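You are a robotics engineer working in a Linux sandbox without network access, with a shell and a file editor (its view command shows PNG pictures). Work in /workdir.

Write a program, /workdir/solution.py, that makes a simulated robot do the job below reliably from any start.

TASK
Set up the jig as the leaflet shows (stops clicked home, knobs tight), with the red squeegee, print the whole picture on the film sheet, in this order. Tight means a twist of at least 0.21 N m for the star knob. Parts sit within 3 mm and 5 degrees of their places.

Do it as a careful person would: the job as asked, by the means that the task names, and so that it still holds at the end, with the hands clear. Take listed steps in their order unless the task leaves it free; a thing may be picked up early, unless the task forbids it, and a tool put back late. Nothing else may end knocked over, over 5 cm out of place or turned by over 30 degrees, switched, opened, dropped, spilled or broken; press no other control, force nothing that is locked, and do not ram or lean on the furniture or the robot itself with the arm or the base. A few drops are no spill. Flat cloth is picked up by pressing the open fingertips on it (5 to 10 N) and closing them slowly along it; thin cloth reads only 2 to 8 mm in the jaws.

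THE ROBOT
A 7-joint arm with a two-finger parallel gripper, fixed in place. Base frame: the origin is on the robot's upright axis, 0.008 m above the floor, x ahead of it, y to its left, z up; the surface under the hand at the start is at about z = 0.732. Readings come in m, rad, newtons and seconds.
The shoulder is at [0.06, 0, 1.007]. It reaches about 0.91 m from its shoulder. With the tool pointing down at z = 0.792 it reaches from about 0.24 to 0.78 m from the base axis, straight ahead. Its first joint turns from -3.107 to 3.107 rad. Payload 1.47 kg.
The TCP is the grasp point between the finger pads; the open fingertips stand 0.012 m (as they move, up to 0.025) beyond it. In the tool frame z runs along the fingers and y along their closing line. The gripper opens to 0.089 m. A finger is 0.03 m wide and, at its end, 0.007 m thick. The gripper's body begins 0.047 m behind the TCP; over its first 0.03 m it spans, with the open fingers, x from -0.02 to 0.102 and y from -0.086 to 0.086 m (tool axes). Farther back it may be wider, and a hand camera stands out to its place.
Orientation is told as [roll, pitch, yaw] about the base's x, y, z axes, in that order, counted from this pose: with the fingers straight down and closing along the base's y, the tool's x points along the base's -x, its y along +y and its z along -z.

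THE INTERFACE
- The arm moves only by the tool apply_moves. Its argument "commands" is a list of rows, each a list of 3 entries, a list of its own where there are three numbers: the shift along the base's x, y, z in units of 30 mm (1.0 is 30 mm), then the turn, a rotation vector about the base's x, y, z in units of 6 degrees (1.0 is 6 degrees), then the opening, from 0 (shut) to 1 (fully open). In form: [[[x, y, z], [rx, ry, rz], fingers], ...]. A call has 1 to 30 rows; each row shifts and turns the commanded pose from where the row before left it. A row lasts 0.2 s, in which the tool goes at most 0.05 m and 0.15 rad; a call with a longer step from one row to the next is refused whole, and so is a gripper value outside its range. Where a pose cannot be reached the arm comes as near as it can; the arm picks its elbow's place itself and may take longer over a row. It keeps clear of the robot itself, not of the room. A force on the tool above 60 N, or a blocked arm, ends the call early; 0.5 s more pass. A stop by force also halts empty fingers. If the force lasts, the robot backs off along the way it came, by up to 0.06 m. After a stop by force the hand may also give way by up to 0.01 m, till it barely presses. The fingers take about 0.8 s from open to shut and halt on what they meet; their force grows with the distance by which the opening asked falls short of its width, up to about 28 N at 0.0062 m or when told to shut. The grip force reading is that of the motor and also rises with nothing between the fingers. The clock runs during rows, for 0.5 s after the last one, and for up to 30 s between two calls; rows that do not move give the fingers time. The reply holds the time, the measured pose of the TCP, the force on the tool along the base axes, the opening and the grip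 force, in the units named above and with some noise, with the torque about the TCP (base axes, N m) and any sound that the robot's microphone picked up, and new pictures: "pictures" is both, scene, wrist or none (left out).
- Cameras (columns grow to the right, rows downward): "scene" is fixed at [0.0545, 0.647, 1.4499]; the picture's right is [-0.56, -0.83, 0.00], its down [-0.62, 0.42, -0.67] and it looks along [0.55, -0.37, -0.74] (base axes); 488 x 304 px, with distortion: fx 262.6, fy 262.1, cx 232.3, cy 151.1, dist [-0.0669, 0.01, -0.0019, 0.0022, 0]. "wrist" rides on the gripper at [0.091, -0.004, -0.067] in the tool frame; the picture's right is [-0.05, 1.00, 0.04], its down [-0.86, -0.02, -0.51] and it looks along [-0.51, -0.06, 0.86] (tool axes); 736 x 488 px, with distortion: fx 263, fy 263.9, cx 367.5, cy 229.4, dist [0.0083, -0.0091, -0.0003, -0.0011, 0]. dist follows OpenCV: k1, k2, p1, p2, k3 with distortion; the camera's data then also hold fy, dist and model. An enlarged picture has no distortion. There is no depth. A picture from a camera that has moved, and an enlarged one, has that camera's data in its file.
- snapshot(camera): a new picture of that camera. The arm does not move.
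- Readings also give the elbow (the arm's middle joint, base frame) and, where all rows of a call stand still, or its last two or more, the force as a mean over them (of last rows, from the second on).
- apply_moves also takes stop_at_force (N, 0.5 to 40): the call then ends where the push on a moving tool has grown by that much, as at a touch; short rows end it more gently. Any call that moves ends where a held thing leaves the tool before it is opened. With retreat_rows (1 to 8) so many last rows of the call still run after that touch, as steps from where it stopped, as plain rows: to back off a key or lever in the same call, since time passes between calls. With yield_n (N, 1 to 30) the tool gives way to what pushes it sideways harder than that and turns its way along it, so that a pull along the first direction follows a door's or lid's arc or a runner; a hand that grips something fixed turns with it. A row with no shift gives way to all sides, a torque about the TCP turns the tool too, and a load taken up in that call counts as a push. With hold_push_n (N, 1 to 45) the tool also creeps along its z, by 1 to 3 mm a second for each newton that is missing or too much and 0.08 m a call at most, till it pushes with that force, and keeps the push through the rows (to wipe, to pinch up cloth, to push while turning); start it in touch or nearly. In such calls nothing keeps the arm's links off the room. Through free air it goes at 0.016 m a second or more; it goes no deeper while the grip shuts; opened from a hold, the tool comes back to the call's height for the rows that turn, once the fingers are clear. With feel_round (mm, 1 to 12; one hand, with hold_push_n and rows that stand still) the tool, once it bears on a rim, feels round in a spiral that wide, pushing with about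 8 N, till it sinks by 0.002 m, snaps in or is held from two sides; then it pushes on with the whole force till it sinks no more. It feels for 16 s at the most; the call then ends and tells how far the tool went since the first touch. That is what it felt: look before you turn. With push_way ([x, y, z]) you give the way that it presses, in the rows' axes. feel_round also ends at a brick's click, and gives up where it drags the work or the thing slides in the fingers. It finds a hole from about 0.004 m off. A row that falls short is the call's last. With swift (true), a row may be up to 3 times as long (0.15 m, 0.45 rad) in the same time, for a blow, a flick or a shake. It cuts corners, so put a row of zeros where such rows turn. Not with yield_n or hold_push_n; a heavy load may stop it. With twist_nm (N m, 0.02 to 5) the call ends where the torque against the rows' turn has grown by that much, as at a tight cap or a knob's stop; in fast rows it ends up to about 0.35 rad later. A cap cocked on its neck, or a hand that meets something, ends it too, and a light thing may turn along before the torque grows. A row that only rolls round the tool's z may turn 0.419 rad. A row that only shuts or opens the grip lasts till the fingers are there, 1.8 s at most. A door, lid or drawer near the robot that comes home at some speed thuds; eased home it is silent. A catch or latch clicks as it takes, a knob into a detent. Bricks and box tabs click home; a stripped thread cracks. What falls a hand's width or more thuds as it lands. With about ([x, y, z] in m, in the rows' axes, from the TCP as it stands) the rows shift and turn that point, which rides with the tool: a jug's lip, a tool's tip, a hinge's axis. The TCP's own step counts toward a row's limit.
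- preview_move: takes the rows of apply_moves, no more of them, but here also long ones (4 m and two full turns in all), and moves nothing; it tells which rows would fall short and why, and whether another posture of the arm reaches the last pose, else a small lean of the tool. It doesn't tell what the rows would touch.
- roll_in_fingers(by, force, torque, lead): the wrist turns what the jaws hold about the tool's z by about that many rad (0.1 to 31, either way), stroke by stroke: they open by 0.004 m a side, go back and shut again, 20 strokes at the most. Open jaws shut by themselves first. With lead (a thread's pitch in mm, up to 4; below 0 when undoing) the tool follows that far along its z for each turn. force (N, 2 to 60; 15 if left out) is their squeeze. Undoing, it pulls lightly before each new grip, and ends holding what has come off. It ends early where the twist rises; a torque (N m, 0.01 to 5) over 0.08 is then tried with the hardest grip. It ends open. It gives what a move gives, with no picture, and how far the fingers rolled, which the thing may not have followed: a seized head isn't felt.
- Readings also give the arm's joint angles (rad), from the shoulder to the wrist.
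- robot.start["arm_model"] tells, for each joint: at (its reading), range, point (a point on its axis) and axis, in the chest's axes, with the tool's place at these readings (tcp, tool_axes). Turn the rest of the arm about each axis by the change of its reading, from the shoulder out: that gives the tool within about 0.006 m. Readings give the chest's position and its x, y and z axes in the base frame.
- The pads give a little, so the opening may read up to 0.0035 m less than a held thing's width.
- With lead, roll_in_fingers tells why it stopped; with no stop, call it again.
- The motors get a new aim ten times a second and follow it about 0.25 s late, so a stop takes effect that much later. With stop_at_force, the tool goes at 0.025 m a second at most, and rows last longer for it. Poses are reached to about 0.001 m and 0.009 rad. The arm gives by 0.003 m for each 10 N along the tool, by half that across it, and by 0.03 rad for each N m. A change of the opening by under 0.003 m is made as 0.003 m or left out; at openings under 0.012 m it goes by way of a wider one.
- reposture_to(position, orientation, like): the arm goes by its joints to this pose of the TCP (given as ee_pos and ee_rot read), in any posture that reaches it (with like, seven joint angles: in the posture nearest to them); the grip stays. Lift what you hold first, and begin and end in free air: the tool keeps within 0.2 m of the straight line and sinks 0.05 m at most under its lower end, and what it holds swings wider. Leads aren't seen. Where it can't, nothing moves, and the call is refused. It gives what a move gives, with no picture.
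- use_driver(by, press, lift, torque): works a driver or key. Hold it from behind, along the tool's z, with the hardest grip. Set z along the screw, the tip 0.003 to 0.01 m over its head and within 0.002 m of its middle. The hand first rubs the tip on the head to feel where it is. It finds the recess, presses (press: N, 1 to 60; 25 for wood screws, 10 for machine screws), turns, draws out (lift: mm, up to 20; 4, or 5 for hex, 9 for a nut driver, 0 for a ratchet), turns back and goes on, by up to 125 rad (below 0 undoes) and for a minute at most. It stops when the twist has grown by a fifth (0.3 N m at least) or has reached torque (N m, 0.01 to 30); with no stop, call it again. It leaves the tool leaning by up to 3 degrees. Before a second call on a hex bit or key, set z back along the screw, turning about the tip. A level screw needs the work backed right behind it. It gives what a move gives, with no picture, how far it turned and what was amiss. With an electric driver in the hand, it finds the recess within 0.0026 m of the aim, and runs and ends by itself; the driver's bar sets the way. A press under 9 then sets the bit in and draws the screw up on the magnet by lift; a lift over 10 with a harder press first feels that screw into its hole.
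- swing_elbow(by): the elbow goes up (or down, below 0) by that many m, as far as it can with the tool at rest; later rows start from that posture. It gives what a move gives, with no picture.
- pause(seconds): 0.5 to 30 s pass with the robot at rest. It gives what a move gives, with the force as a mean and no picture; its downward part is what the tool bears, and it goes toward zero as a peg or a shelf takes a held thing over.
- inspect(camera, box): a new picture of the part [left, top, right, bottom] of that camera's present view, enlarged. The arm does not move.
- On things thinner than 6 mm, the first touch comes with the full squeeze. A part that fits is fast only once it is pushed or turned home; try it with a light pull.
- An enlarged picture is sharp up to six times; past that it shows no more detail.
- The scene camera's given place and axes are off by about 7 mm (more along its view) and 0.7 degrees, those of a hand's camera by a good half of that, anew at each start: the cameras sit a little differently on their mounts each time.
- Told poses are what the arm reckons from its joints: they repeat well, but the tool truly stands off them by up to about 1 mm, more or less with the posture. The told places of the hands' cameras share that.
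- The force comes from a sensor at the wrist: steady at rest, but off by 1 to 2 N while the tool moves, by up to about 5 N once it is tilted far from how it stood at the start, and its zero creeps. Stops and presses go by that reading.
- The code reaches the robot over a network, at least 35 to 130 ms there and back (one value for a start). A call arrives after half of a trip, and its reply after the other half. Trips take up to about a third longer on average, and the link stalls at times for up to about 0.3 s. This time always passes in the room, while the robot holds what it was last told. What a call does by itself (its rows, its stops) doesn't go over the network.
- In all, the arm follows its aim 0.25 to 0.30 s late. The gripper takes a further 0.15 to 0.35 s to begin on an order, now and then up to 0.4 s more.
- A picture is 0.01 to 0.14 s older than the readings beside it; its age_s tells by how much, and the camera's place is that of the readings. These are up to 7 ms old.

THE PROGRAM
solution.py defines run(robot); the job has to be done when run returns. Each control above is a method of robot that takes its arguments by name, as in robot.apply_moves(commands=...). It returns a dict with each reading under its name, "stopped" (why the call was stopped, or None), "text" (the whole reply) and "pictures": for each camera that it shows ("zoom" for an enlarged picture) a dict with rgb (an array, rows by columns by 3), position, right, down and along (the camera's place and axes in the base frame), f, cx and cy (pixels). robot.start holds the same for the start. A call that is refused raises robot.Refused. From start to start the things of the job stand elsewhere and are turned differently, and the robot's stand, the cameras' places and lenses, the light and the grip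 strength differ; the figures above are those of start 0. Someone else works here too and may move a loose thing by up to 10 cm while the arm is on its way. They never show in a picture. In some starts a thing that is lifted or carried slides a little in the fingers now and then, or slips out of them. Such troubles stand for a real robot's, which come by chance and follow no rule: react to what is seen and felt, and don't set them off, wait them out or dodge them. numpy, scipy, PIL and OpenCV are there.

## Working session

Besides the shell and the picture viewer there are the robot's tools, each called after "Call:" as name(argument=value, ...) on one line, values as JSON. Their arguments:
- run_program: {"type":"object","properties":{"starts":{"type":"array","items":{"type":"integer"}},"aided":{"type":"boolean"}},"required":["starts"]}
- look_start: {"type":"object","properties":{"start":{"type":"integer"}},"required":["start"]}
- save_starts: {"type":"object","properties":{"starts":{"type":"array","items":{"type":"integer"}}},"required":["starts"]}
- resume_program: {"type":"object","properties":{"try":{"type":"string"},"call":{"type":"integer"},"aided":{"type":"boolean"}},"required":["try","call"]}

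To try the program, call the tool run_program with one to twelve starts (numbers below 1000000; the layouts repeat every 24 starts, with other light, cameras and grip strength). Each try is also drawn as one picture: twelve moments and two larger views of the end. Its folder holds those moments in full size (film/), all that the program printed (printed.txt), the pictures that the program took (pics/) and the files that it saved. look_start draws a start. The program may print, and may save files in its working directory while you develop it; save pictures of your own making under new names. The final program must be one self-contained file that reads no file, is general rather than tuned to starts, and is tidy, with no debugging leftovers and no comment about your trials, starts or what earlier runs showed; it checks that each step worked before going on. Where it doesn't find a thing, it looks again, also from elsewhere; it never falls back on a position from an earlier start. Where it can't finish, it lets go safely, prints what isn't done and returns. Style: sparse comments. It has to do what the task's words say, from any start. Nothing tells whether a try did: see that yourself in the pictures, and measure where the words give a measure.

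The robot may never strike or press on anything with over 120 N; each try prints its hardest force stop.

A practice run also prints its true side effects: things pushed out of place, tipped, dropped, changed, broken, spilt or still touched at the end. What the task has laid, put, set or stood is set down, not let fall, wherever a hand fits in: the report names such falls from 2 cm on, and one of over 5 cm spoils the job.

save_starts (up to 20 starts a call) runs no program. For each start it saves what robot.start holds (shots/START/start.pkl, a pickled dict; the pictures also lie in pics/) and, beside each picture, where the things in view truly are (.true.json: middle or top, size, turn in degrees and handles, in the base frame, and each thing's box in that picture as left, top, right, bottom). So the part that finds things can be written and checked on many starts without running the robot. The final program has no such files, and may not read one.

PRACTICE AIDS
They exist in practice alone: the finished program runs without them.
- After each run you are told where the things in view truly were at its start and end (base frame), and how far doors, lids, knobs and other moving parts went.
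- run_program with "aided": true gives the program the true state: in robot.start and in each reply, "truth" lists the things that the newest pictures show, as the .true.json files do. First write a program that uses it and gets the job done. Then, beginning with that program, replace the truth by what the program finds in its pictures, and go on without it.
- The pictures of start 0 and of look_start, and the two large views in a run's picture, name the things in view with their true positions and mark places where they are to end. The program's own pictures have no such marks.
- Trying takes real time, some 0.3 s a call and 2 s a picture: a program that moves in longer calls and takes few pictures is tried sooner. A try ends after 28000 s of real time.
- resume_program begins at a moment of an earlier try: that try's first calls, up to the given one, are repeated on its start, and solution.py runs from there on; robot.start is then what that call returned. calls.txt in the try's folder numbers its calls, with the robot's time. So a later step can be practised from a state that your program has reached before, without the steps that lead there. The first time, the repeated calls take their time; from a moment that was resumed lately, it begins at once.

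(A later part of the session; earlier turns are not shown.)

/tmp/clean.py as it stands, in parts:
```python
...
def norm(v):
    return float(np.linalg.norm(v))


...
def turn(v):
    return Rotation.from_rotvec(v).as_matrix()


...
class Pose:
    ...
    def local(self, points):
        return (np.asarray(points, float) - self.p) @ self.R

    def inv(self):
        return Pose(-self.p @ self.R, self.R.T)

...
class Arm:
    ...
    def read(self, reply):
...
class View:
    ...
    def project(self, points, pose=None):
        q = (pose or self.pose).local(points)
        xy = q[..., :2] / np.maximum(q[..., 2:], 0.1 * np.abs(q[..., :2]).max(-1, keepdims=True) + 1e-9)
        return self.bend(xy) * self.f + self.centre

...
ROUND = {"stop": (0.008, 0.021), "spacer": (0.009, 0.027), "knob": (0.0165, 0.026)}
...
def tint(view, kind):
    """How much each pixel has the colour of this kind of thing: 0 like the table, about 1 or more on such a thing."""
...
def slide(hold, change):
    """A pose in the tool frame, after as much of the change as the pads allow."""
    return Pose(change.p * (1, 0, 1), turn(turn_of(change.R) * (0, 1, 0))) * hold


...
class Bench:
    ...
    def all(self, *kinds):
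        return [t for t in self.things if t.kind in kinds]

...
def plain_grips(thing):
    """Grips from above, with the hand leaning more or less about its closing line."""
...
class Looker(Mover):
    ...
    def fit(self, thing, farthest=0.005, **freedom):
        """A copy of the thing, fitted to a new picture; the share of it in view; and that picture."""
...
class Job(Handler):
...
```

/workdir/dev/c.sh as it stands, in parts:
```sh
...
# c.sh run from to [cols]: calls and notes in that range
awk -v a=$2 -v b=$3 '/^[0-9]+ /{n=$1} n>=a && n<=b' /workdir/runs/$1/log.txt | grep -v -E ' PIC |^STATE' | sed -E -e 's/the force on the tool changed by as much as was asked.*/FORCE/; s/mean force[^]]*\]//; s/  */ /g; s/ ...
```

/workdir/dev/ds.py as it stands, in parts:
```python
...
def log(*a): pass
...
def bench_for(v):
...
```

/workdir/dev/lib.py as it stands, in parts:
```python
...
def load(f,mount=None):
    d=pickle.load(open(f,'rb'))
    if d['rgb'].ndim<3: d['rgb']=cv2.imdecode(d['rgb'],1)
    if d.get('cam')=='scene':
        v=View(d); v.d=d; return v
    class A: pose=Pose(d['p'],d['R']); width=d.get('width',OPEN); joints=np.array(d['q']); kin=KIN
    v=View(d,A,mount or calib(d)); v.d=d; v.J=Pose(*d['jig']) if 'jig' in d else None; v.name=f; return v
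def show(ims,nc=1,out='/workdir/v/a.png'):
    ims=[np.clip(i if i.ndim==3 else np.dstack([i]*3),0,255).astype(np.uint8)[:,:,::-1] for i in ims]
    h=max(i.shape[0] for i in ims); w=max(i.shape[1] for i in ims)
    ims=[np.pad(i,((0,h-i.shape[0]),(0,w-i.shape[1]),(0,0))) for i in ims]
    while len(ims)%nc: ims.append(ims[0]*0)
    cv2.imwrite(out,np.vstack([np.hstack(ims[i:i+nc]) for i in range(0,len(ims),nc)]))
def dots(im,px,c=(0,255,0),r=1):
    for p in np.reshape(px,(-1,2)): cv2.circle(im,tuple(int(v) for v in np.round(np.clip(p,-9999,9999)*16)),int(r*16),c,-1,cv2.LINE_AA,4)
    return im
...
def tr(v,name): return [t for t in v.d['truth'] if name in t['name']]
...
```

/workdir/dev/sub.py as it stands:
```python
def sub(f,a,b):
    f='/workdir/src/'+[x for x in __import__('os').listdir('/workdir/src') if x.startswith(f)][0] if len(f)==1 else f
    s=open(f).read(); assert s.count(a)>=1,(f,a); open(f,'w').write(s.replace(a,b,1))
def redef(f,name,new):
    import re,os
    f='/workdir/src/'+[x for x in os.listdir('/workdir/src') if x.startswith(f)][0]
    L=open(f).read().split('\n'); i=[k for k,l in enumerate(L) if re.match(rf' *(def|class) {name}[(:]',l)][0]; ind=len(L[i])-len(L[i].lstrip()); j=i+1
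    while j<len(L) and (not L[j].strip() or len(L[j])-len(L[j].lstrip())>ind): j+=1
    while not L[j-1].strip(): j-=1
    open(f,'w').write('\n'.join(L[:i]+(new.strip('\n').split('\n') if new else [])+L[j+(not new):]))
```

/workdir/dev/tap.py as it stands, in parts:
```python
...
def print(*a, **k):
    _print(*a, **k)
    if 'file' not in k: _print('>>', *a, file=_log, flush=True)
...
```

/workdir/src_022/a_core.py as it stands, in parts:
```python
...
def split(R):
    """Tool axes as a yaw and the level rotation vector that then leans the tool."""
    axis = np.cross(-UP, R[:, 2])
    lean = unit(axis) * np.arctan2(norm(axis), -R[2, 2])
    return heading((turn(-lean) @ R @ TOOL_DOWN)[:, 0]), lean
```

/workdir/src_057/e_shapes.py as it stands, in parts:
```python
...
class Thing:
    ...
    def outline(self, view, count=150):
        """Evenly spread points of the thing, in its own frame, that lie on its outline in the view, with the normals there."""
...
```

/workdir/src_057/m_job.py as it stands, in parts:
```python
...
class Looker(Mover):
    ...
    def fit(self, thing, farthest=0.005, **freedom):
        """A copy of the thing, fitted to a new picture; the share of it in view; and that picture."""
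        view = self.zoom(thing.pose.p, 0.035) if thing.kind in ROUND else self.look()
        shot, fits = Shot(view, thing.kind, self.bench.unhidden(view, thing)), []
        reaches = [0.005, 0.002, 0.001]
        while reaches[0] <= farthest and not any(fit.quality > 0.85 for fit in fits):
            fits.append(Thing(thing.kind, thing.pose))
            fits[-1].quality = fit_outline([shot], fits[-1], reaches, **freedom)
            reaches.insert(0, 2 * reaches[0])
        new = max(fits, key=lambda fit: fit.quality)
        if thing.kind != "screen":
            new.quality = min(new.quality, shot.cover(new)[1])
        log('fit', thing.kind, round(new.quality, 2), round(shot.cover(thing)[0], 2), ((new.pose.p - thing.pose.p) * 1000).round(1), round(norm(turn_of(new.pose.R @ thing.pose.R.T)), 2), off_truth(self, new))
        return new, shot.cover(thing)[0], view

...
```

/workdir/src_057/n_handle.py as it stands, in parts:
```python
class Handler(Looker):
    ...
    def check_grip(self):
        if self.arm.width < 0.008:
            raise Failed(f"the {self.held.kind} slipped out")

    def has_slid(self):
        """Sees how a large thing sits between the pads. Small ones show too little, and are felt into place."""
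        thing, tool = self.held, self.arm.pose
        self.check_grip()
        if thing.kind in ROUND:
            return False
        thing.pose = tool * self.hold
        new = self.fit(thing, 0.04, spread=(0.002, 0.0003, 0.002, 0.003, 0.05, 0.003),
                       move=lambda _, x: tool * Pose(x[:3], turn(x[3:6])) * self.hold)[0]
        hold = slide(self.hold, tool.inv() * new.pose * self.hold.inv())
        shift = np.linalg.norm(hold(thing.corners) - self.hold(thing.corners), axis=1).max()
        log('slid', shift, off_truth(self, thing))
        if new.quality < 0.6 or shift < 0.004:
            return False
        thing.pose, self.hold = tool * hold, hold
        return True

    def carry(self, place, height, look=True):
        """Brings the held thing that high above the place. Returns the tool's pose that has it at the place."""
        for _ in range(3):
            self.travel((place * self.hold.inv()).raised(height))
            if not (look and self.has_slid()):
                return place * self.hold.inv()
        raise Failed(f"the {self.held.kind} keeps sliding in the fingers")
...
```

```bash
cd /workdir; grep -H "FAILED\|strayed\|swing_elbow\|thud\|crack" runs/057_*/log.txt | cut -c1-170 | head -30; grep -h "knob top" runs/057_*/log.txt | awk '{printf "%.1f ", $3*1000}'; echo; grep -h "^bare\|^stroke" runs/057_start20[0-3]*/log.txt | cut -c1-60 | head -12
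```

```text
runs/057_start127/log.txt:FAILED mount the spacer is not where it was
runs/057_start129/log.txt:FAILED mount the arm did not arrive (stopped in row 5: the held thing left the tool; the commanded pose is now the measured one)
runs/057_start129/log.txt:FAILED print_picture the squeegee did not go on
runs/057_start129/log.txt:FAILED print_picture the squeegee keeps sliding in the fingers
runs/057_start129/log.txt:FAILED let_go the squeegee keeps sliding in the fingers
runs/057_start129/log.txt:FAILED print_picture the squeegee is not where it was
runs/057_start129/log.txt:FAILED print_picture the fingers met something beside the squeegee
runs/057_start129/log.txt:FAILED print_picture the fingers met something beside the squeegee
runs/057_start129/log.txt:FAILED print_picture the fingers met something beside the squeegee
runs/057_start134/log.txt:FAILED fit_stop the fingers missed the stop
runs/057_start2015/log.txt:1 2s survey/find_jig/views_from/look_down/hover/travel/lift_elbow swing_elbow by=0.3 p [ 446.9  -73.6 1069.2] r [-0.002, 0.0, 0.002] F [ 0.3  0
runs/057_start2017/log.txt:1 2s survey/find_jig/views_from/look_down/hover/travel/lift_elbow swing_elbow by=0.3 p [ 460.8  -43.9 1017.1] r [0.0, 0.002, 0.0] F [0.  0.1 0.
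runs/057_start2020/log.txt:strayed 0.47278475882848686
runs/057_start2032/log.txt:strayed 0.35361091954972823
runs/057_start2033/log.txt:FAILED fit_stop the stop is not where it was
runs/057_start2093/log.txt:FAILED fit_stop the arm did not arrive (the held thing left the tool; the commanded pose is now the measured one)
-0.8 -0.8 -0.8 -0.7 -0.7 -0.7 -0.9 -0.7 -0.4 -0.2 -0.4 -0.5 -0.6 -0.5 -0.4 -0.4 -0.7 -0.6 -0.7 -0.7 -0.6 -0.4 -0.7 -0.4 -0.8 -0.6 -0.6 -0.4 -0.5 -0.6 -0.6 -0.4 -0.6 -0.5 -0.5 -0.4 -0.5 -0.4 -0.4 -0.5 -0.7 -0.7 -0.8 -0.7 -0.6 -0.3 -0.4 -0.3 
bare 0.75602967
stroke 12.100000000000001 12.5 None
stroke 13.6 13.6 None
bare 0.423167
bare 0.7412203
stroke 12.0 12.3 None
stroke 12.0 13.6 None
bare 0.37888598
bare 0.7411623
stroke 13.200000000000001 13.299999999999999 None
stroke 12.5 11.9 None
bare 0.3700945
```

View /workdir/runs/057_start2017/film.png

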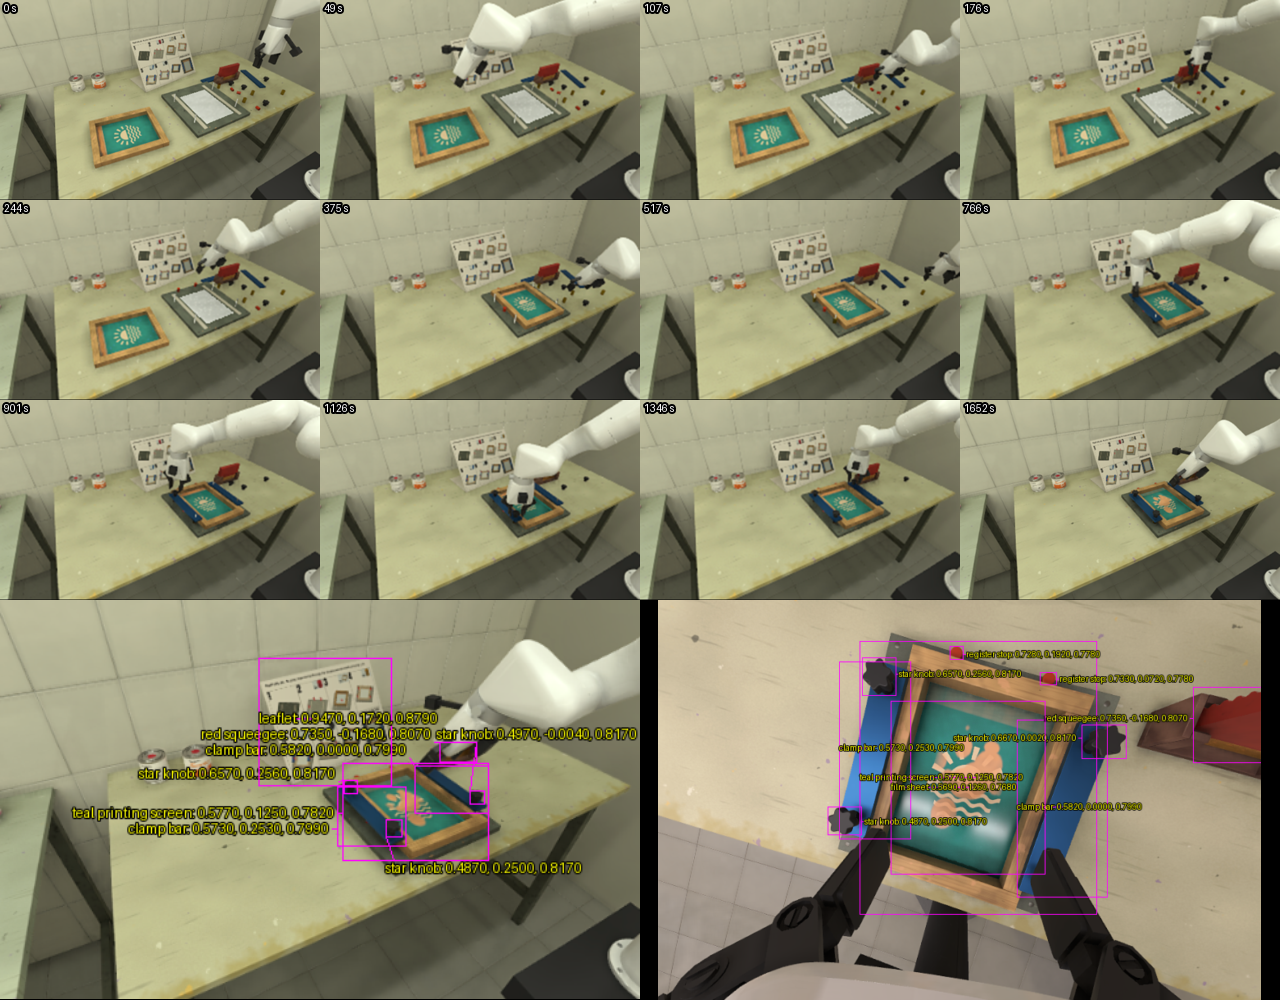

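```bash
cd /workdir && n=$(grep -n "STEP 16" runs/057_start129/log.txt | cut -d: -f1); tail -n +$n runs/057_start129/log.txt | grep -v "glide\|climb\|snapshot\|inspect" | sed 's/print_picture\///; s/ T \[[^]]*\]//; s/ q \[[^]]*\]//; s/mean force.*\]//; s/command=/n/' | cut -c1-170 | head -100
```

```text
STEP 16 print
STATE s16 after call 638
640 1603s bare_share/look_down/hover/travel/jaws  n1 p [-26.6 -40.1 172.1] r [0.0, 0.452, -2.173] F [-1.3  0.5 -0.2] w88.8 g0.0 
642 bare_share/look_down PIC i0642
bare 0.7946975
645 find/look_down PIC i0645
646 find/refit PIC i0646
fit squeegee 0.77 1.0 [-0.   0.2  0. ] 0.0 TRUE-off jig [-0.4 -0.5  1. ] tilt 90
648 1612s take/travel/jaws  n1 p [ 146.1 -299.8  118.9] r [0.002, 0.002, 1.485] F [-1.2  0.6  0. ] w35.6 g0.1 
650 take/recheck PIC i0650
fit squeegee 0.87 1.0 [-0.6 -1.6  0. ] 0.0 TRUE-off jig [0.  1.2 1. ] tilt 90
651 1616s take/through  n9 stop_at=6 p [ 145.7 -299.3   81.1] r [0.003, 0.002, 1.485] F [-1.2  0.6  0. ] w35.6 g0.1
652 1617s take/jaws  n1 p [ 145.7 -299.3   81.3] r [0.002, 0.002, 1.485] F [-1.1  0.5  0.3] w22.1 g27.7 
656 stroke/carry/has_slid PIC i0656
fit squeegee 0.77 0.83 [ 0.8  0.5 -0.9] 0.01 TRUE-off tool [ 0.9  1.  -1.5] tilt 91
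slid 0.002211049890110814 TRUE-off tool [ 0.4  0.3 -0.6] tilt 91
657 1627s stroke/press/through  n13 stop_at=5 p [108.5  -0.   95.8] r [0.003, 0.003, 1.485] F [-1.3  0.8 -2. ] w22.1 g28.5 stopped in row 13: the force on the tool change
658 1629s stroke/push/through  n8 hold_pu=13.0 push_wa=[0, 0, -1] p [111.1  -0.2  95.6] r [-0.003, 0.004, 1.485] F [-3.3  0.8 11.7] w22.1 g27.6 
659 1636s stroke/push/through  n29 hold_pu=12.2 push_wa=[0, 0, -1] p [-76.3  -1.3  95.9] r [-0.017, 0.004, 1.485] F [ 1.2  0.8 10.4] w22.1 g27.5
stroke 12.200000000000001 12.5 None
660 1638s stroke/rise/through  n6 p [-81.4  -0.4 133.1] r [-0.003, 0.003, 1.487] F [-1.3  0.6 -2.1] w22.1 g27.7 
663 stroke/carry/has_slid PIC i0663
fit squeegee 0.79 0.83 [ 0.6  0.3 -1. ] 0.01 TRUE-off tool [ 0.4  0.2 -2. ] tilt 90
slid 0.0017151080600283169 TRUE-off tool [ 0.  -0.4 -1. ] tilt 90
664 1645s stroke/press/through  n13 stop_at=5 p [107.5   0.3  95.7] r [0.005, 0.0, 1.494] F [-1.3  0.7 -1.7] w22.1 g27.4 stopped in row 13: the force on the tool changed 
665 1647s stroke/push/through  n8 hold_pu=13.0 push_wa=[0, 0, -1] p [109.8  -0.3  95.4] r [-0.003, 0.002, 1.494] F [-3.   1.3 10.4] w22.1 g28.1 
666 1654s stroke/push/through  n29 hold_pu=13.4 push_wa=[0, 0, -1] p [-76.   -1.6  95.7] r [-0.024, 0.002, 1.494] F [ 2.   1.3 11.3] w22.1 g27.9
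stroke 13.399999999999999 13.5 None
667 1656s stroke/rise/through  n6 p [-80.8  -0.6 131.7] r [-0.002, -0.003, 1.494] F [-1.2  1.  -1.9] w22.1 g28.1 
671 put_back/carry/has_slid PIC i0671
fit squeegee 0.81 0.83 [0.9 5.5 6.5] 0.12 TRUE-off tool [6.2 0.6 4.9] tilt 90
slid 0.017316992181554556 TRUE-off tool [ 0.7  0.1 -1.6] tilt 90
675 put_back/carry/has_slid PIC i0675
fit squeegee 0.81 0.83 [ 0.5  2.1 -6.8] 0.12 TRUE-off tool [ 8.7  0.7 -1.4] tilt 90
slid 0.018207504568065115 TRUE-off tool [5.8 0.4 5.2] tilt 90
679 put_back/carry/has_slid PIC i0679
fit squeegee 0.82 0.83 [ 0.5  0.1 -0.2] 0.0 TRUE-off tool [ 8.9  0.5 -1.9] tilt 90
slid 0.0004201862662340042 TRUE-off tool [ 8.7  0.1 -1.7] tilt 90
680 1671s put_back/slip_on/press/through  n18 stop_at=4 p [ 146.4 -308.3  124.6] r [0.0, 0.002, 1.487] F [-1.6  0.9 -0.7] w22.1 g27.7 stopped in row 7: the force on the t
681 1688s put_back/slip_on/push/through  n3 hold_pu=6 push_wa=[0, 0, -1] feel_ro=4 p [ 142.2 -310.   118.7] r [0.0, 0.007, 1.536] F [-1.   0.1  2.9] w22.1 g28.2 
slip_on 0.03740551533230352
682 1694s put_back/slip_on/push/through  n3 hold_pu=12 push_wa=[0, 0, -1] feel_ro=7 p [ 144.6 -303.3  112.1] r [0.009, 0.032, 1.51] F [-1.6  1.5 -0.5] w22.1 g27.9  stoppe
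slip_on 0.030805515332303468
FAILED print_picture the squeegee did not go on
683 snap PIC i0683
684 snap/scene_zoom PIC i0684
685 1695s let_go/jaws  n1 p [ 145.5 -304.2  112.3] r [0.009, 0.032, 1.51] F [-1.6  1.  -2.1] w22.1 g28.0 
686 1696s let_go/rise/through  n3 p [ 145.6 -304.2  112.6] r [0.007, 0.032, 1.51] F [-1.6  0.8 -1.9] w22.1 g28.3 
690 let_go/put_aside/set_down/carry/has_slid PIC i0690
fit squeegee 0.66 0.83 [ -0.5 -10.7   1. ] 0.15 TRUE-off tool [ 1.3  0.7 -1.3] tilt 90
slid 0.017935988844319635 TRUE-off tool [12.   0.3 -2.3] tilt 90
694 let_go/put_aside/set_down/carry/has_slid PIC i0694
fit squeegee 0.67 0.87 [ 0.1 -0.6  0.2] 0.0 TRUE-off tool [ 0.5  0.1 -1.4] tilt 90
slid 0.0006871565651061506 TRUE-off tool [ 1.1 -0.1 -1.7] tilt 90
695 1709s let_go/put_aside/set_down/press/through  n23 stop_at=4 p [ 145.  -303.5   79.6] r [0.0, -0.148, 1.489] F [-1.7  0.7 -2. ] w22.1 g28.4 stopped in row 22: the for
696 1710s let_go/put_aside/set_down/release/jaws  n1 p [ 145.1 -303.8   79.9] r [0.0, -0.148, 1.489] F [-1.5  0.8 -0.2] w31.6 g0.0 
697 1712s let_go/put_aside/set_down/release/rise/through  n6 p [ 145.4 -303.9  124.5] r [0.0, -0.148, 1.489] F [-1.6  1.  -0.3] w31.6 g0.1 
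700 1717s find/look_down/hover/travel/jaws  n1 p [ 108.  -270.4  230.6] r [0.0, 0.452, 2.447] F [-1.8  0.7 -0.1] w88.8 g0.1 
702 find/look_down PIC i0702
703 find/refit PIC i0703
fit squeegee 0.85 1.0 [ 0.  -2.2  0. ] 0.01 TRUE-off jig [-0.6  0.7  1. ] tilt 90
705 1723s take/travel/jaws  n1 p [ 146.3 -302.2  119.1] r [0.009, -0.002, 1.487] F [-1.3  0.9 -0.1] w36.4 g0.0 
707 take/recheck PIC i0707
fit squeegee 0.87 1.0 [-0.4  1.   0. ] 0.0 TRUE-off jig [-0.1 -0.2  1. ] tilt 90
708 1726s take/through  n9 stop_at=6 p [ 146.6 -302.6   81.5] r [0.009, -0.002, 1.487] F [-1.6  0.7 -0.1] w36.4 g0.1
709 1728s take/jaws  n1 p [ 146.5 -302.1   81.6] r [0.012, -0.002, 1.489] F [-3.2  0.7  0.2] w22.1 g28.0 
713 put_back/carry/has_slid PIC i0713
fit squeegee 0.73 0.83 [1.7 9.  8. ] 0.16 TRUE-off tool [8.9 0.6 6.3] tilt 90
slid 0.02337089590808449 TRUE-off tool [-0.2 -0.3 -1.7] tilt 90
717 put_back/carry/has_slid PIC i0717
fit squeegee 0.77 0.83 [ 0.4 -3.5 -0.8] 0.06 TRUE-off tool [5.6 0.3 4.7] tilt 91
slid 0.0075145332021315184 TRUE-off tool [ 8.9 -0.5  6. ] tilt 91
721 put_back/carry/has_slid PIC i0721
fit squeegee 0.78 0.83 [ 0.5 -1.2 -2.1] 0.02 TRUE-off tool [4.  0.4 3.3] tilt 91
slid 0.0042825829072416525 TRUE-off tool [ 5.  -0.1  5.6] tilt 91
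FAILED print_picture the squeegee keeps sliding in the fingers
722 snap PIC i0722
723 snap/scene_zoom PIC i0723
724 1740s let_go/jaws  n1 p [ 145.7 -302.2  135.6] r [0.0, 0.093, 1.487] F [-1.5  1.  -2. ] w22.1 g28.1 
725 1741s let_go/rise/through  n3 p [ 145.7 -302.2  135.6] r [0.0, 0.093, 1.487] F [-1.6  1.  -2. ] w22.1 g28.1 
729 let_go/put_aside/set_down/carry/has_slid PIC i0729
fit squeegee 0.76 0.83 [ 0.4 -3.9 -4.7] 0.09 TRUE-off tool [ 1.1  1.1 -1.5] tilt 91
slid 0.01258325539610963 TRUE-off tool [4.5 0.3 3.5] tilt 91
733 let_go/put_aside/set_down/carry/has_slid PIC i0733
fit squeegee 0.78 0.88 [ 1.6 11.   0.4] 0.01 TRUE-off tool [11.6  0.6 -1.9] tilt 91
slid 0.011408352853991359 TRUE-off tool [ 0.4 -0.1 -2.1] tilt 91
737 let_go/put_aside/set_down/carry/has_slid PIC i0737
fit squeegee 0.76 0.83 [ -0.2 -10.9  -1.6] 0.01 TRUE-off tool [ 0.5  0.5 -3. ] tilt 91
slid 0.01151947106476532 TRUE-off tool [11.4 -0.2 -1.5] tilt 91
FAILED let_go the squeegee keeps sliding in the fingers
738 snap PIC i0738
739 snap/scene_zoom PIC i0739
740 1752s let_go/jaws  n1 p [ 146.8 -314.7  141.5] r [0.007, -0.005, 1.489] F [-1.7  0.9 -2.1] w22.1 g27.7 
741 1753s let_go/rise/through  n3 p [ 146.7 -314.7  141.4] r [0.007, -0.005, 1.489] F [-1.6  0.8 -2.1] w22.1 g28.0 
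745 let_go/put_aside/set_down/carry/has_slid PIC i0745
fit squeegee 0.79 0.89 [ 1.7 10.9  2. ] 0.02 TRUE-off tool [12.3  0.9 -1.6] tilt 91
slid 0.011785960262153497 TRUE-off tool [ 1.3  0.1 -3.4] tilt 91
749 let_go/put_aside/set_down/carry/has_slid PIC i0749
fit squeegee 0.76 0.83 [ -0.1 -10.8  -1.1] 0.02 TRUE-off tool [ 0.9  0.4 -2.5] tilt 91
slid 0.011406650739535265 TRUE-off tool [11.7 -0.4 -1.5] tilt 91
```

```bash
cd /workdir && cat > /tmp/t.py <<'EOF'
exec(open('/workdir/dev/ds.py').read())
C=[]
for r,n in (('057_start129',671),('057_start129',656),('057_start129',646)):
    v=load(f'/workdir/runs/{r}/i{n:04d}.pkl'); B,T=bench_for(v); t=tr(v,'squeegee')[0]
    e=Thing('squeegee',Pose(t['centre'],B.all('squeegee')[0].pose.R)); im=np.ascontiguousarray((255*(v.rgb/255)**.7).astype(np.uint8))
    dots(im,v.project(e.pose(e.outline(v,150)[0])),(0,255,0),1)
    C+=[cv2.resize(x,(520,345),interpolation=cv2.INTER_AREA) for x in (im,tint(v,'squeegee')*100*(v.clear>0))]
show(C[::2]+C[1::2],3)
EOF
python3 /tmp/t.py; grep -h "^slid" runs/05[07]_*/log.txt | awk '{if($2>0.004)n++; t++} END{print n,t}'; grep -c "^slid 0.0\(0[4-9]\|[1-9]\)" runs/04[67]_*/log.txt runs/05[07]_*/log.txt | grep -v ":0"; grep -n "squeegee\|holder" src/e_shapes.py
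```

```text
19 168
runs/046_start107/log.txt:1
runs/046_start99/log.txt:1
runs/047_start55/log.txt:1
runs/050_start127/log.txt:6
runs/050_start133/log.txt:1
runs/057_start129/log.txt:12
24:    "squeegee": [((-0.011, 0.011), (-0.075, 0.075), (-0.022, 0.049)), centred(0.008, 0.15, 0.098)],
25:    "holder": [((-0.024, 0.024), (-0.086, 0.086), (0, 0.009))]
37:          "squeegee": [np.concatenate([box_corners((-x, x), (-0.075, 0.075), z) for x, z in HANDLE])]}
43:    """The squeegee's handle without what its blade hides from this place."""
54:        self.fixed = kind in ("jig", "holder", "leaflet", "wall", "column")
92:            if self.kind == "squeegee":
```

View /workdir/v/a.png

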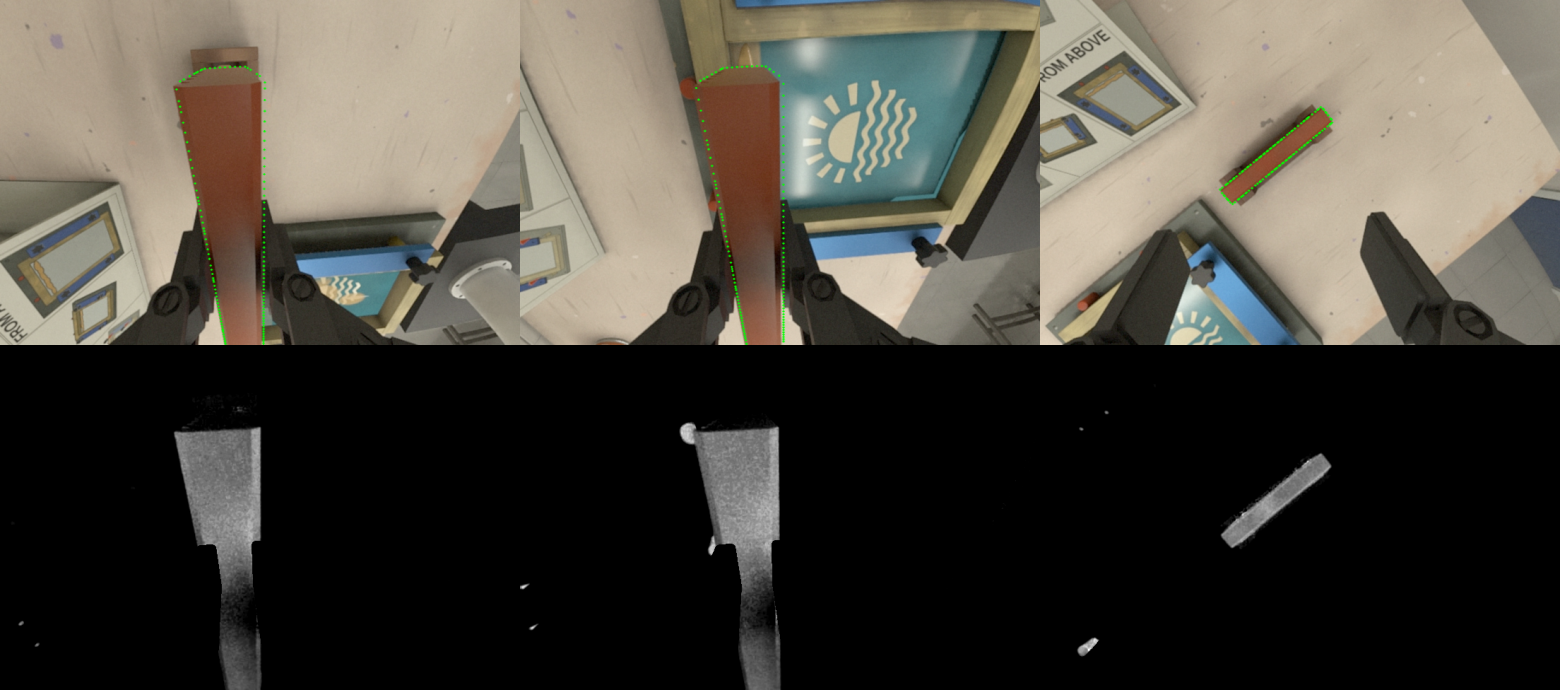

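```bash
cd /workdir && sed -n 1,136p src/e_shapes.py; for r in 046_start107 046_start99 047_start55 050_start127 050_start133; do echo $r; grep -B2 "^slid 0.0\(0[4-9]\|[1-9]\)" runs/$r/log.txt | cut -c1-100 | grep -v "^--" | head -9; done
```

```text
def rings(*profile, sides=40):
    angles = np.arange(sides) * 2 * np.pi / sides
    return np.array([(r * np.cos(a), r * np.sin(a), z) for r, z in profile for a in angles]) * MM


def knob_pieces():
    angles = np.radians(np.arange(-18, 19, 4.5))
    lobe = np.array([(14.3 + 2.0 * np.cos(6 * a)) * level(a) for a in angles] + [vec(8, 7.5, 0), vec(8, -7.5, 0)]) * MM
    lobe = np.r_[lobe + 3 * MM * UP, lobe + 12.5 * MM * UP]
    return [rings((9, -13), (9, 3)), rings((12.3, 3), (12.3, 12.5))] + [lobe @ rz(k * np.pi / 3) for k in range(6)]


def centred(x, y, z):
    return (-x / 2, x / 2), (-y / 2, y / 2), (-z / 2, z / 2)


# Each thing in its own frame: round ones about z, a stop's hole toward -z, the screen's ink toward +x.
ROUND = {"stop": (0.008, 0.021), "spacer": (0.009, 0.027), "knob": (0.0165, 0.026)}
BOXES = {
    "bar": [centred(0.220, 0.040, 0.009)],
    "screen": [((-0.145, 0.145), (y - 0.0125, y + 0.0125), (-0.0125, 0.0125)) for y in (-0.1025, 0.1025)]
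    + [((x - 0.0125, x + 0.0125), (-0.115, 0.115), (-0.0125, 0.0125)) for x in (-0.1325, 0.1325)]
    + [((-0.125, 0.125), (-0.095, 0.095), (-0.0125, -0.0105))],
    "squeegee": [((-0.011, 0.011), (-0.075, 0.075), (-0.022, 0.049)), centred(0.008, 0.15, 0.098)],
    "holder": [((-0.024, 0.024), (-0.086, 0.086), (0, 0.009))]
    + [((-0.024, 0.024), (y - 0.014, y + 0.014), (0, 0.058)) for y in (-0.072, 0.072)],
    "leaflet": [((-0.004, 0.29), (-0.204, 0.204), (-0.06, 0.003))],
    "wall": [((0.45, 0.6), (-1, 1), (0, 1)), ((0.37, 0.6), (0.25, 1), (0, 0.09))],
    "column": [((-0.065, 0.065), (-0.065, 0.065), (-0.4, 0.05))],
    "jig": [PLATE + ((-PLATE_HEIGHT, 0),)] + [strip + ((0, STRIP_HEIGHT),) for strip in STRIPS]
    + [((p[0] - 0.003, p[0] + 0.003), (p[1] - 0.003, p[1] + 0.003), (0, h))
       for places, h in ((PINS, PIN_HEIGHT), (STUDS, STUD_HEIGHT)) for p in places],
}
HANDLE = (0.011, (-0.019, 0.046)), (0.008, (0, 0.0485)), (0.0045, (-0.0225, 0))
PIECES = {"stop": [rings((8, -10.5), (8, 9.2), (7, 10.5))], "spacer": [rings((9, -13.5), (9, 13.5))],
          "knob": knob_pieces(), **{kind: [box_corners(*b) for b in boxes] for kind, boxes in BOXES.items()},
          "squeegee": [np.concatenate([box_corners((-x, x), (-0.075, 0.075), z) for x, z in HANDLE])]}
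MESH = (-0.120, 0.095), (-0.090, 0.090)
ON_SIDE = turn([0, np.pi / 2, 0])


def above_blade(corners, eye):
    """The squeegee's handle without what its blade hides from this place."""
    behind = np.maximum(0.0045 - corners[:, 0] * np.sign(eye[0]), 0)
    return np.c_[corners[:, :2], np.maximum(corners[:, 2], behind * (-0.0225 - eye[2]) / max(abs(eye[0]), 0.1) - 0.0225)]


class Thing:
    def __init__(self, kind, pose, quality=1.0, size=1.0):
        self.kind, self.pose, self.quality = kind, pose, quality
        self.boxes = size * np.array(BOXES.get(kind, []))
        self.pieces = [size * piece for piece in PIECES[kind]]
        self.corners = np.concatenate(self.pieces)
        self.fixed = kind in ("jig", "holder", "leaflet", "wall", "column")
        self.way_known = self.fallen = False
        self.failures, self.bad_grips = 0, []

    @property
    def lying(self):
        return abs(self.pose.R[2, 2]) < 0.7

    @property
    def upside_down(self):
        return self.kind in ("stop", "knob") and self.pose.R[2, 2] < -0.7

    @property
    def rest_height(self):
        """How high its middle is above its lowest point."""
        return -np.min(self.corners @ self.pose.R[2])

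    def distances(self, points):
        """How far the points are from each of the thing's pieces; below zero within it."""
        q = self.pose.local(points)
        if self.kind in ROUND:
            radius, height = ROUND[self.kind]
            gaps = [np.c_[np.hypot(q[:, 0], q[:, 1]) - radius, np.abs(q[:, 2]) - height / 2]]
        else:
            gaps = [np.maximum(np.min(box, 1) - q, q - np.max(box, 1)) for box in self.boxes]
        return np.array([np.linalg.norm(np.maximum(g, 0), axis=1) + np.minimum(g.max(1), 0) for g in gaps])

    def distance(self, points):
        return self.distances(points).min(0)

    def points(self):
        if self.kind in ROUND:
            radius, height = np.array(ROUND[self.kind]) / MM
            return rings(*[(radius, z) for z in np.linspace(-height / 2, height / 2, 5)], sides=16)
        return np.concatenate([skin((x, y, z[0]), (x, y, z[1]), 0.012) for x, y, z in self.boxes])

    def hulls(self, view, chosen=True):
        for piece in itertools.compress(self.pieces, np.broadcast_to(chosen, len(self.pieces))):
            if self.kind == "squeegee":
                piece = above_blade(piece, self.pose.local(view.pose.p))
            if view.pose.local(self.pose(piece))[:, 2].max() > 0:
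                pixels = view.project(self.pose(piece))
                order = cv2.convexHull(pixels.astype(np.float32), returnPoints=False)[:, 0]
                yield piece[order], pixels[order]

    def mask(self, view, grow=0.0, chosen=True):
        mask = np.zeros(view.rgb.shape[:2], np.uint8)
        rim = int(min(2 * grow * view.f[0] / max(view.pose.local(self.pose.p)[2], 0.1), 200))
        for _, pixels in self.hulls(view, chosen):
            hull = np.round(pixels).astype(np.int32)
            cv2.fillConvexPoly(mask, hull, 1)
            if rim:
                cv2.polylines(mask, [hull], True, 1, rim)
        return mask > 0

    def outline(self, view, count=150):
        """Evenly spread points of the thing, in its own frame, that lie on its outline in the view, with the normals there."""
        hulls = list(self.hulls(view))
        if not hulls:
            return np.zeros((0, 3)), np.zeros((0, 2))
        corners, pixels = (np.concatenate(part) for part in zip(*hulls))
        firsts = np.cumsum([0] + [len(hull) for hull, _ in hulls])
        following = np.arange(1, len(pixels) + 1)
        following[firsts[1:] - 1] = firsts[:-1]
        sides = pixels[following] - pixels
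        normals = unit(np.c_[sides[:, 1], -sides[:, 0]])
        ends, gap = np.r_[0, np.cumsum(np.linalg.norm(sides, axis=1))], 2 * np.ptp(pixels, axis=0).sum() / count
        at = np.interp(np.arange(gap / 4, ends[-1], gap / 2), ends, np.arange(len(ends)))
        i, share = at.astype(int) % len(pixels), at[:, None] % 1
        spots = pixels[i] + share * sides[i] + 0.3 * normals[i]
        free = np.maximum.reduceat(spots @ normals.T - np.sum(pixels * normals, 1), firsts[:-1], axis=1).min(1) > 0
        kept = np.flatnonzero(free)[np.unique(spots[free] // gap @ (1, 1e4), return_index=True)[1]]
        return (corners[i] + share * (corners[following[i]] - corners[i]))[kept], normals[i][kept]

    def mesh_border(self, view):
        """The same for the border of a screen's teal area, which the frame hides in part."""
        eye, opening, parts = self.pose.local(view.pose.p), centred(0.24, 0.18, 0)[:2], []
        for (own, z), (other, other_z) in itertools.permutations([(MESH, -0.0103), (opening, 0.012)]):
            edges = rectangle_edges(*own, z)
            through = eye + (edges[:, 0] - eye) * (eye[2] - other_z) / (eye[2] - z)
            parts.append(edges[within(through[:, 0], through[:, 1], other, 0.0005)])
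        edges, R = np.concatenate(parts), self.pose.R
        return edges[:, 0], view.edge_normals(self.pose(edges[:, 0]), edges[:, 1] @ R.T, edges[:, 2] @ R.T)[1]
046_start107
185 mount/put_screen/carry/has_slid PIC i0185
fit screen 0.96 0.4 [-0.1 -0.  -6.4] 0.01 TRUE-off tool [-0.3 -0.1 -0.9] tilt 1
slid 0.006912664129106322 TRUE-off tool [-0.4 -0.2  5.5] tilt 1
046_start99
231 mount/put_screen/carry/has_slid PIC i0231
fit screen 0.86 0.5 [ -1.4  -1.  -14.1] 0.02 TRUE-off tool [-0.3  0.6 -2.8] tilt 2
slid 0.01330304645701357 TRUE-off tool [ 1.6  0.3 11.3] tilt 2
047_start55
332 mount/put_screen/carry/has_slid PIC i0332
fit screen 0.91 0.32 [-1.6 -1.8 -3.3] 0.01 TRUE-off tool [ 1.3  1.2 -1.8] tilt 1
slid 0.005015208581371726 TRUE-off tool [-1.1  1.2  1.5] tilt 1
050_start127
353 mount/put_bar/carry/has_slid PIC i0353
fit bar 0.97 0.5 [ 0.3 -0.  -3.4] 0.01 TRUE-off tool [-0.6 -0.1  0.3] tilt 0
slid 0.004287806942206498 TRUE-off tool [-0.4  0.2  3.7] tilt 0
629 print_picture/stroke/carry/has_slid PIC i0629
fit squeegee 0.98 0.87 [-0.3  0.4 -6.2] 0.0 TRUE-off tool [ 0.  -0.1  1.5] tilt 90
slid 0.0062850050442085584 TRUE-off tool [-0.4 -0.1  7.6] tilt 90
727 print_picture/stroke/carry/has_slid PIC i0727
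fit squeegee 0.99 0.88 [ 7.3 -7.4 21. ] 0.3 TRUE-off tool [ 1.   0.5 -1.1] tilt 90
slid 0.046134859976003355 TRUE-off tool [-14.4   0.3 -18.8] tilt 90
050_start133
271 mount/put_bar/carry/has_slid PIC i0271
fit bar 0.96 0.5 [ 0.3 -0.4 -3.5] 0.01 TRUE-off tool [ 0.9 -0.3  0.4] tilt 0
slid 0.0042687133282118105 TRUE-off tool [1.3 0.1 3.8] tilt 0
```

```bash
cd /workdir && python3 - <<'EOF'
exec(open('/workdir/dev/sub.py').read())
sub('m','''            fits.append(Thing(thing.kind, thing.pose))
''','''            fits.append(copy.copy(thing))
''')
sub('e','''    def distances(self, points):''','''    def top_face(self):
        face = copy.copy(self)
        face.pieces = [self.corners[self.corners[:, 2] > self.corners[:, 2].max() - 0.004]]
        return face

    def distances(self, points):''')
redef('n','has_slid','''    def has_slid(self):
        """Sees how a large thing sits between the pads. Small ones show too little, and are felt into place."""
        def holds(shape):
            new = self.fit(shape, 0.04, spread=(0.002, 0.0003, 0.002, 0.003, 0.05, 0.003),
                           move=lambda _, x: tool * Pose(x[:3], turn(x[3:6])) * self.hold)[0]
            return [slide(self.hold, tool.inv() * new.pose * self.hold.inv())] if new.quality > 0.6 else []

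        def shift(hold):
            return np.linalg.norm(hold(thing.corners) - self.hold(thing.corners), axis=1).max()

        thing, tool = self.held, self.arm.pose
        self.check_grip()
        thing.pose = tool * self.hold
        seen = [] if thing.kind in ROUND else holds(thing)
        if thing.kind == "squeegee" and seen and shift(seen[0]) > 0.004:
            seen += holds(thing.top_face())  # Its end face may be too pale to show.
        hold = min(seen, key=shift, default=self.hold)
        log('slid', shift(hold), off_truth(self, thing)) if seen else 0
        if shift(hold) < 0.004:
            return False
        thing.pose, self.hold = tool * hold, hold
        return True
''')
EOF
cat > dev/slid.py <<'EOF'
exec(open('/workdir/dev/ds.py').read())
# has_slid on recorded pictures, starting from the nominal hold
def off_truth(*a): return ''
for r in sys.argv[1:]:
  for run in sorted(glob.glob(f'/workdir/runs/{r}')):
    out=[]
    for n in re.findall(r'has_slid PIC (i\d+)\nfit squeegee',open(run+'/log.txt').read())[:12]:
        v=load(f'{run}/{n}.pkl'); B,T=bench_for(v); c=np.array(tr(v,'squeegee')[0]['centre'])
        w=Job.__new__(Job); w.bench=B; w.held=t=B.all('squeegee')[0]; w.look=lambda:v
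        class A: pose=v.tool; width=.022
        w.arm=A; w.hold=[g for g in plain_grips(t) if g.cost==0][0].hold; e0=v.tool.local(c)-w.hold.p; s=w.has_slid()
        out.append(f"{'S' if s else '-'}{norm(e0)*1000:.0f}>{norm(v.tool.local(c)-w.hold.p)*1000:.0f}")
    print(run.split('/')[-1],*out)
EOF
python3 dev/slid.py '057_*' 050_start127; grep -n "def has_slid" -A26 src/n_handle.py | tail -6
```

```text
057_start127 -1>1 -1>1 -1>1
057_start128 -2>2 -2>2 -2>2
057_start129 S1>4 -1>1 -2>2 S1>8 -1>1 S4>2 S4>1 S1>8 S1>11 S1>2 S1>9 -1>1
057_start134 -1>1 -0>0 -1>1
057_start2015 -1>1 -0>0 -1>1
057_start2017 -1>1 -0>0 -1>1
057_start2020 -1>1 -1>1 -1>1
057_start2032 -1>1 -1>1 -1>1
057_start2033 -1>1 -1>1 -1>1
057_start2060 -1>1 -0>0 -1>1
057_start2093 -1>1 -0>0 -1>1
057_start2096 -2>2 -2>2 -1>1
050_start127 S9>1 S8>1 S8>1 -0>0 -1>1 -1>1 -1>1 S17>1 S17>0 S17>1 -28>28 -28>28
121-        return True
122-
123-    def carry(self, place, height, look=True):
124-        """Brings the held thing that high above the place. Returns the tool's pose that has it at the place."""
125-        for _ in range(3):
126-            self.travel((place * self.hold.inv()).raised(height))
```

```bash
cd /workdir && cat > /tmp/t.py <<'EOF'
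exec(open('/workdir/dev/ds.py').read())
def off_truth(*a): return ''
log=print
C=[];D=[]
for n in (656,675,717,729):
    v=load(f'/workdir/runs/057_start129/i{n:04d}.pkl'); B,T=bench_for(v)
    w=Job.__new__(Job); w.bench=B; w.held=t=B.all('squeegee')[0]; w.look=lambda:v
    class A: pose=v.tool; width=.022
    w.arm=A; w.hold=[g for g in plain_grips(t) if g.cost==0][0].hold; w.has_slid()
    im=np.ascontiguousarray((255*(v.rgb/255)**.7).astype(np.uint8)); e=t.top_face(); ti=np.ascontiguousarray(np.dstack([tint(v,'squeegee')*100*(v.clear>0)]*3).astype(np.uint8))
    for x in(im,ti): dots(x,v.project(e.pose(e.outline(v,100)[0])),(0,255,0),1)
    C.append(im[40:,200:440]); D.append(ti[40:,200:440])
show([x for p in zip(C,D) for x in p][:6],6)
EOF
python3 /tmp/t.py
```

```text
fit squeegee 0.82 0.83 [ 1.   3.4 -1. ] 0.01 
fit squeegee 0.0 0.0 [0. 0. 0.] 0.0 
slid 0.004214898815409043 
fit squeegee 0.8 0.83 [0.8 6.3 5.4] 0.12 
fit squeegee 0.0 0.0 [0. 0. 0.] 0.0 
slid 0.01724914967824203 
fit squeegee 0.73 0.83 [ 1.6 10.1  6.8] 0.16 
fit squeegee 0.0 0.0 [0. 0. 0.] 0.0 
slid 0.02352714956935963 
fit squeegee 0.7 0.83 [ 1.6  9.4 -2.1] 0.02 
fit squeegee 0.0 0.0 [0. 0. 0.] 0.0 
slid 0.01071393108162637 
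```

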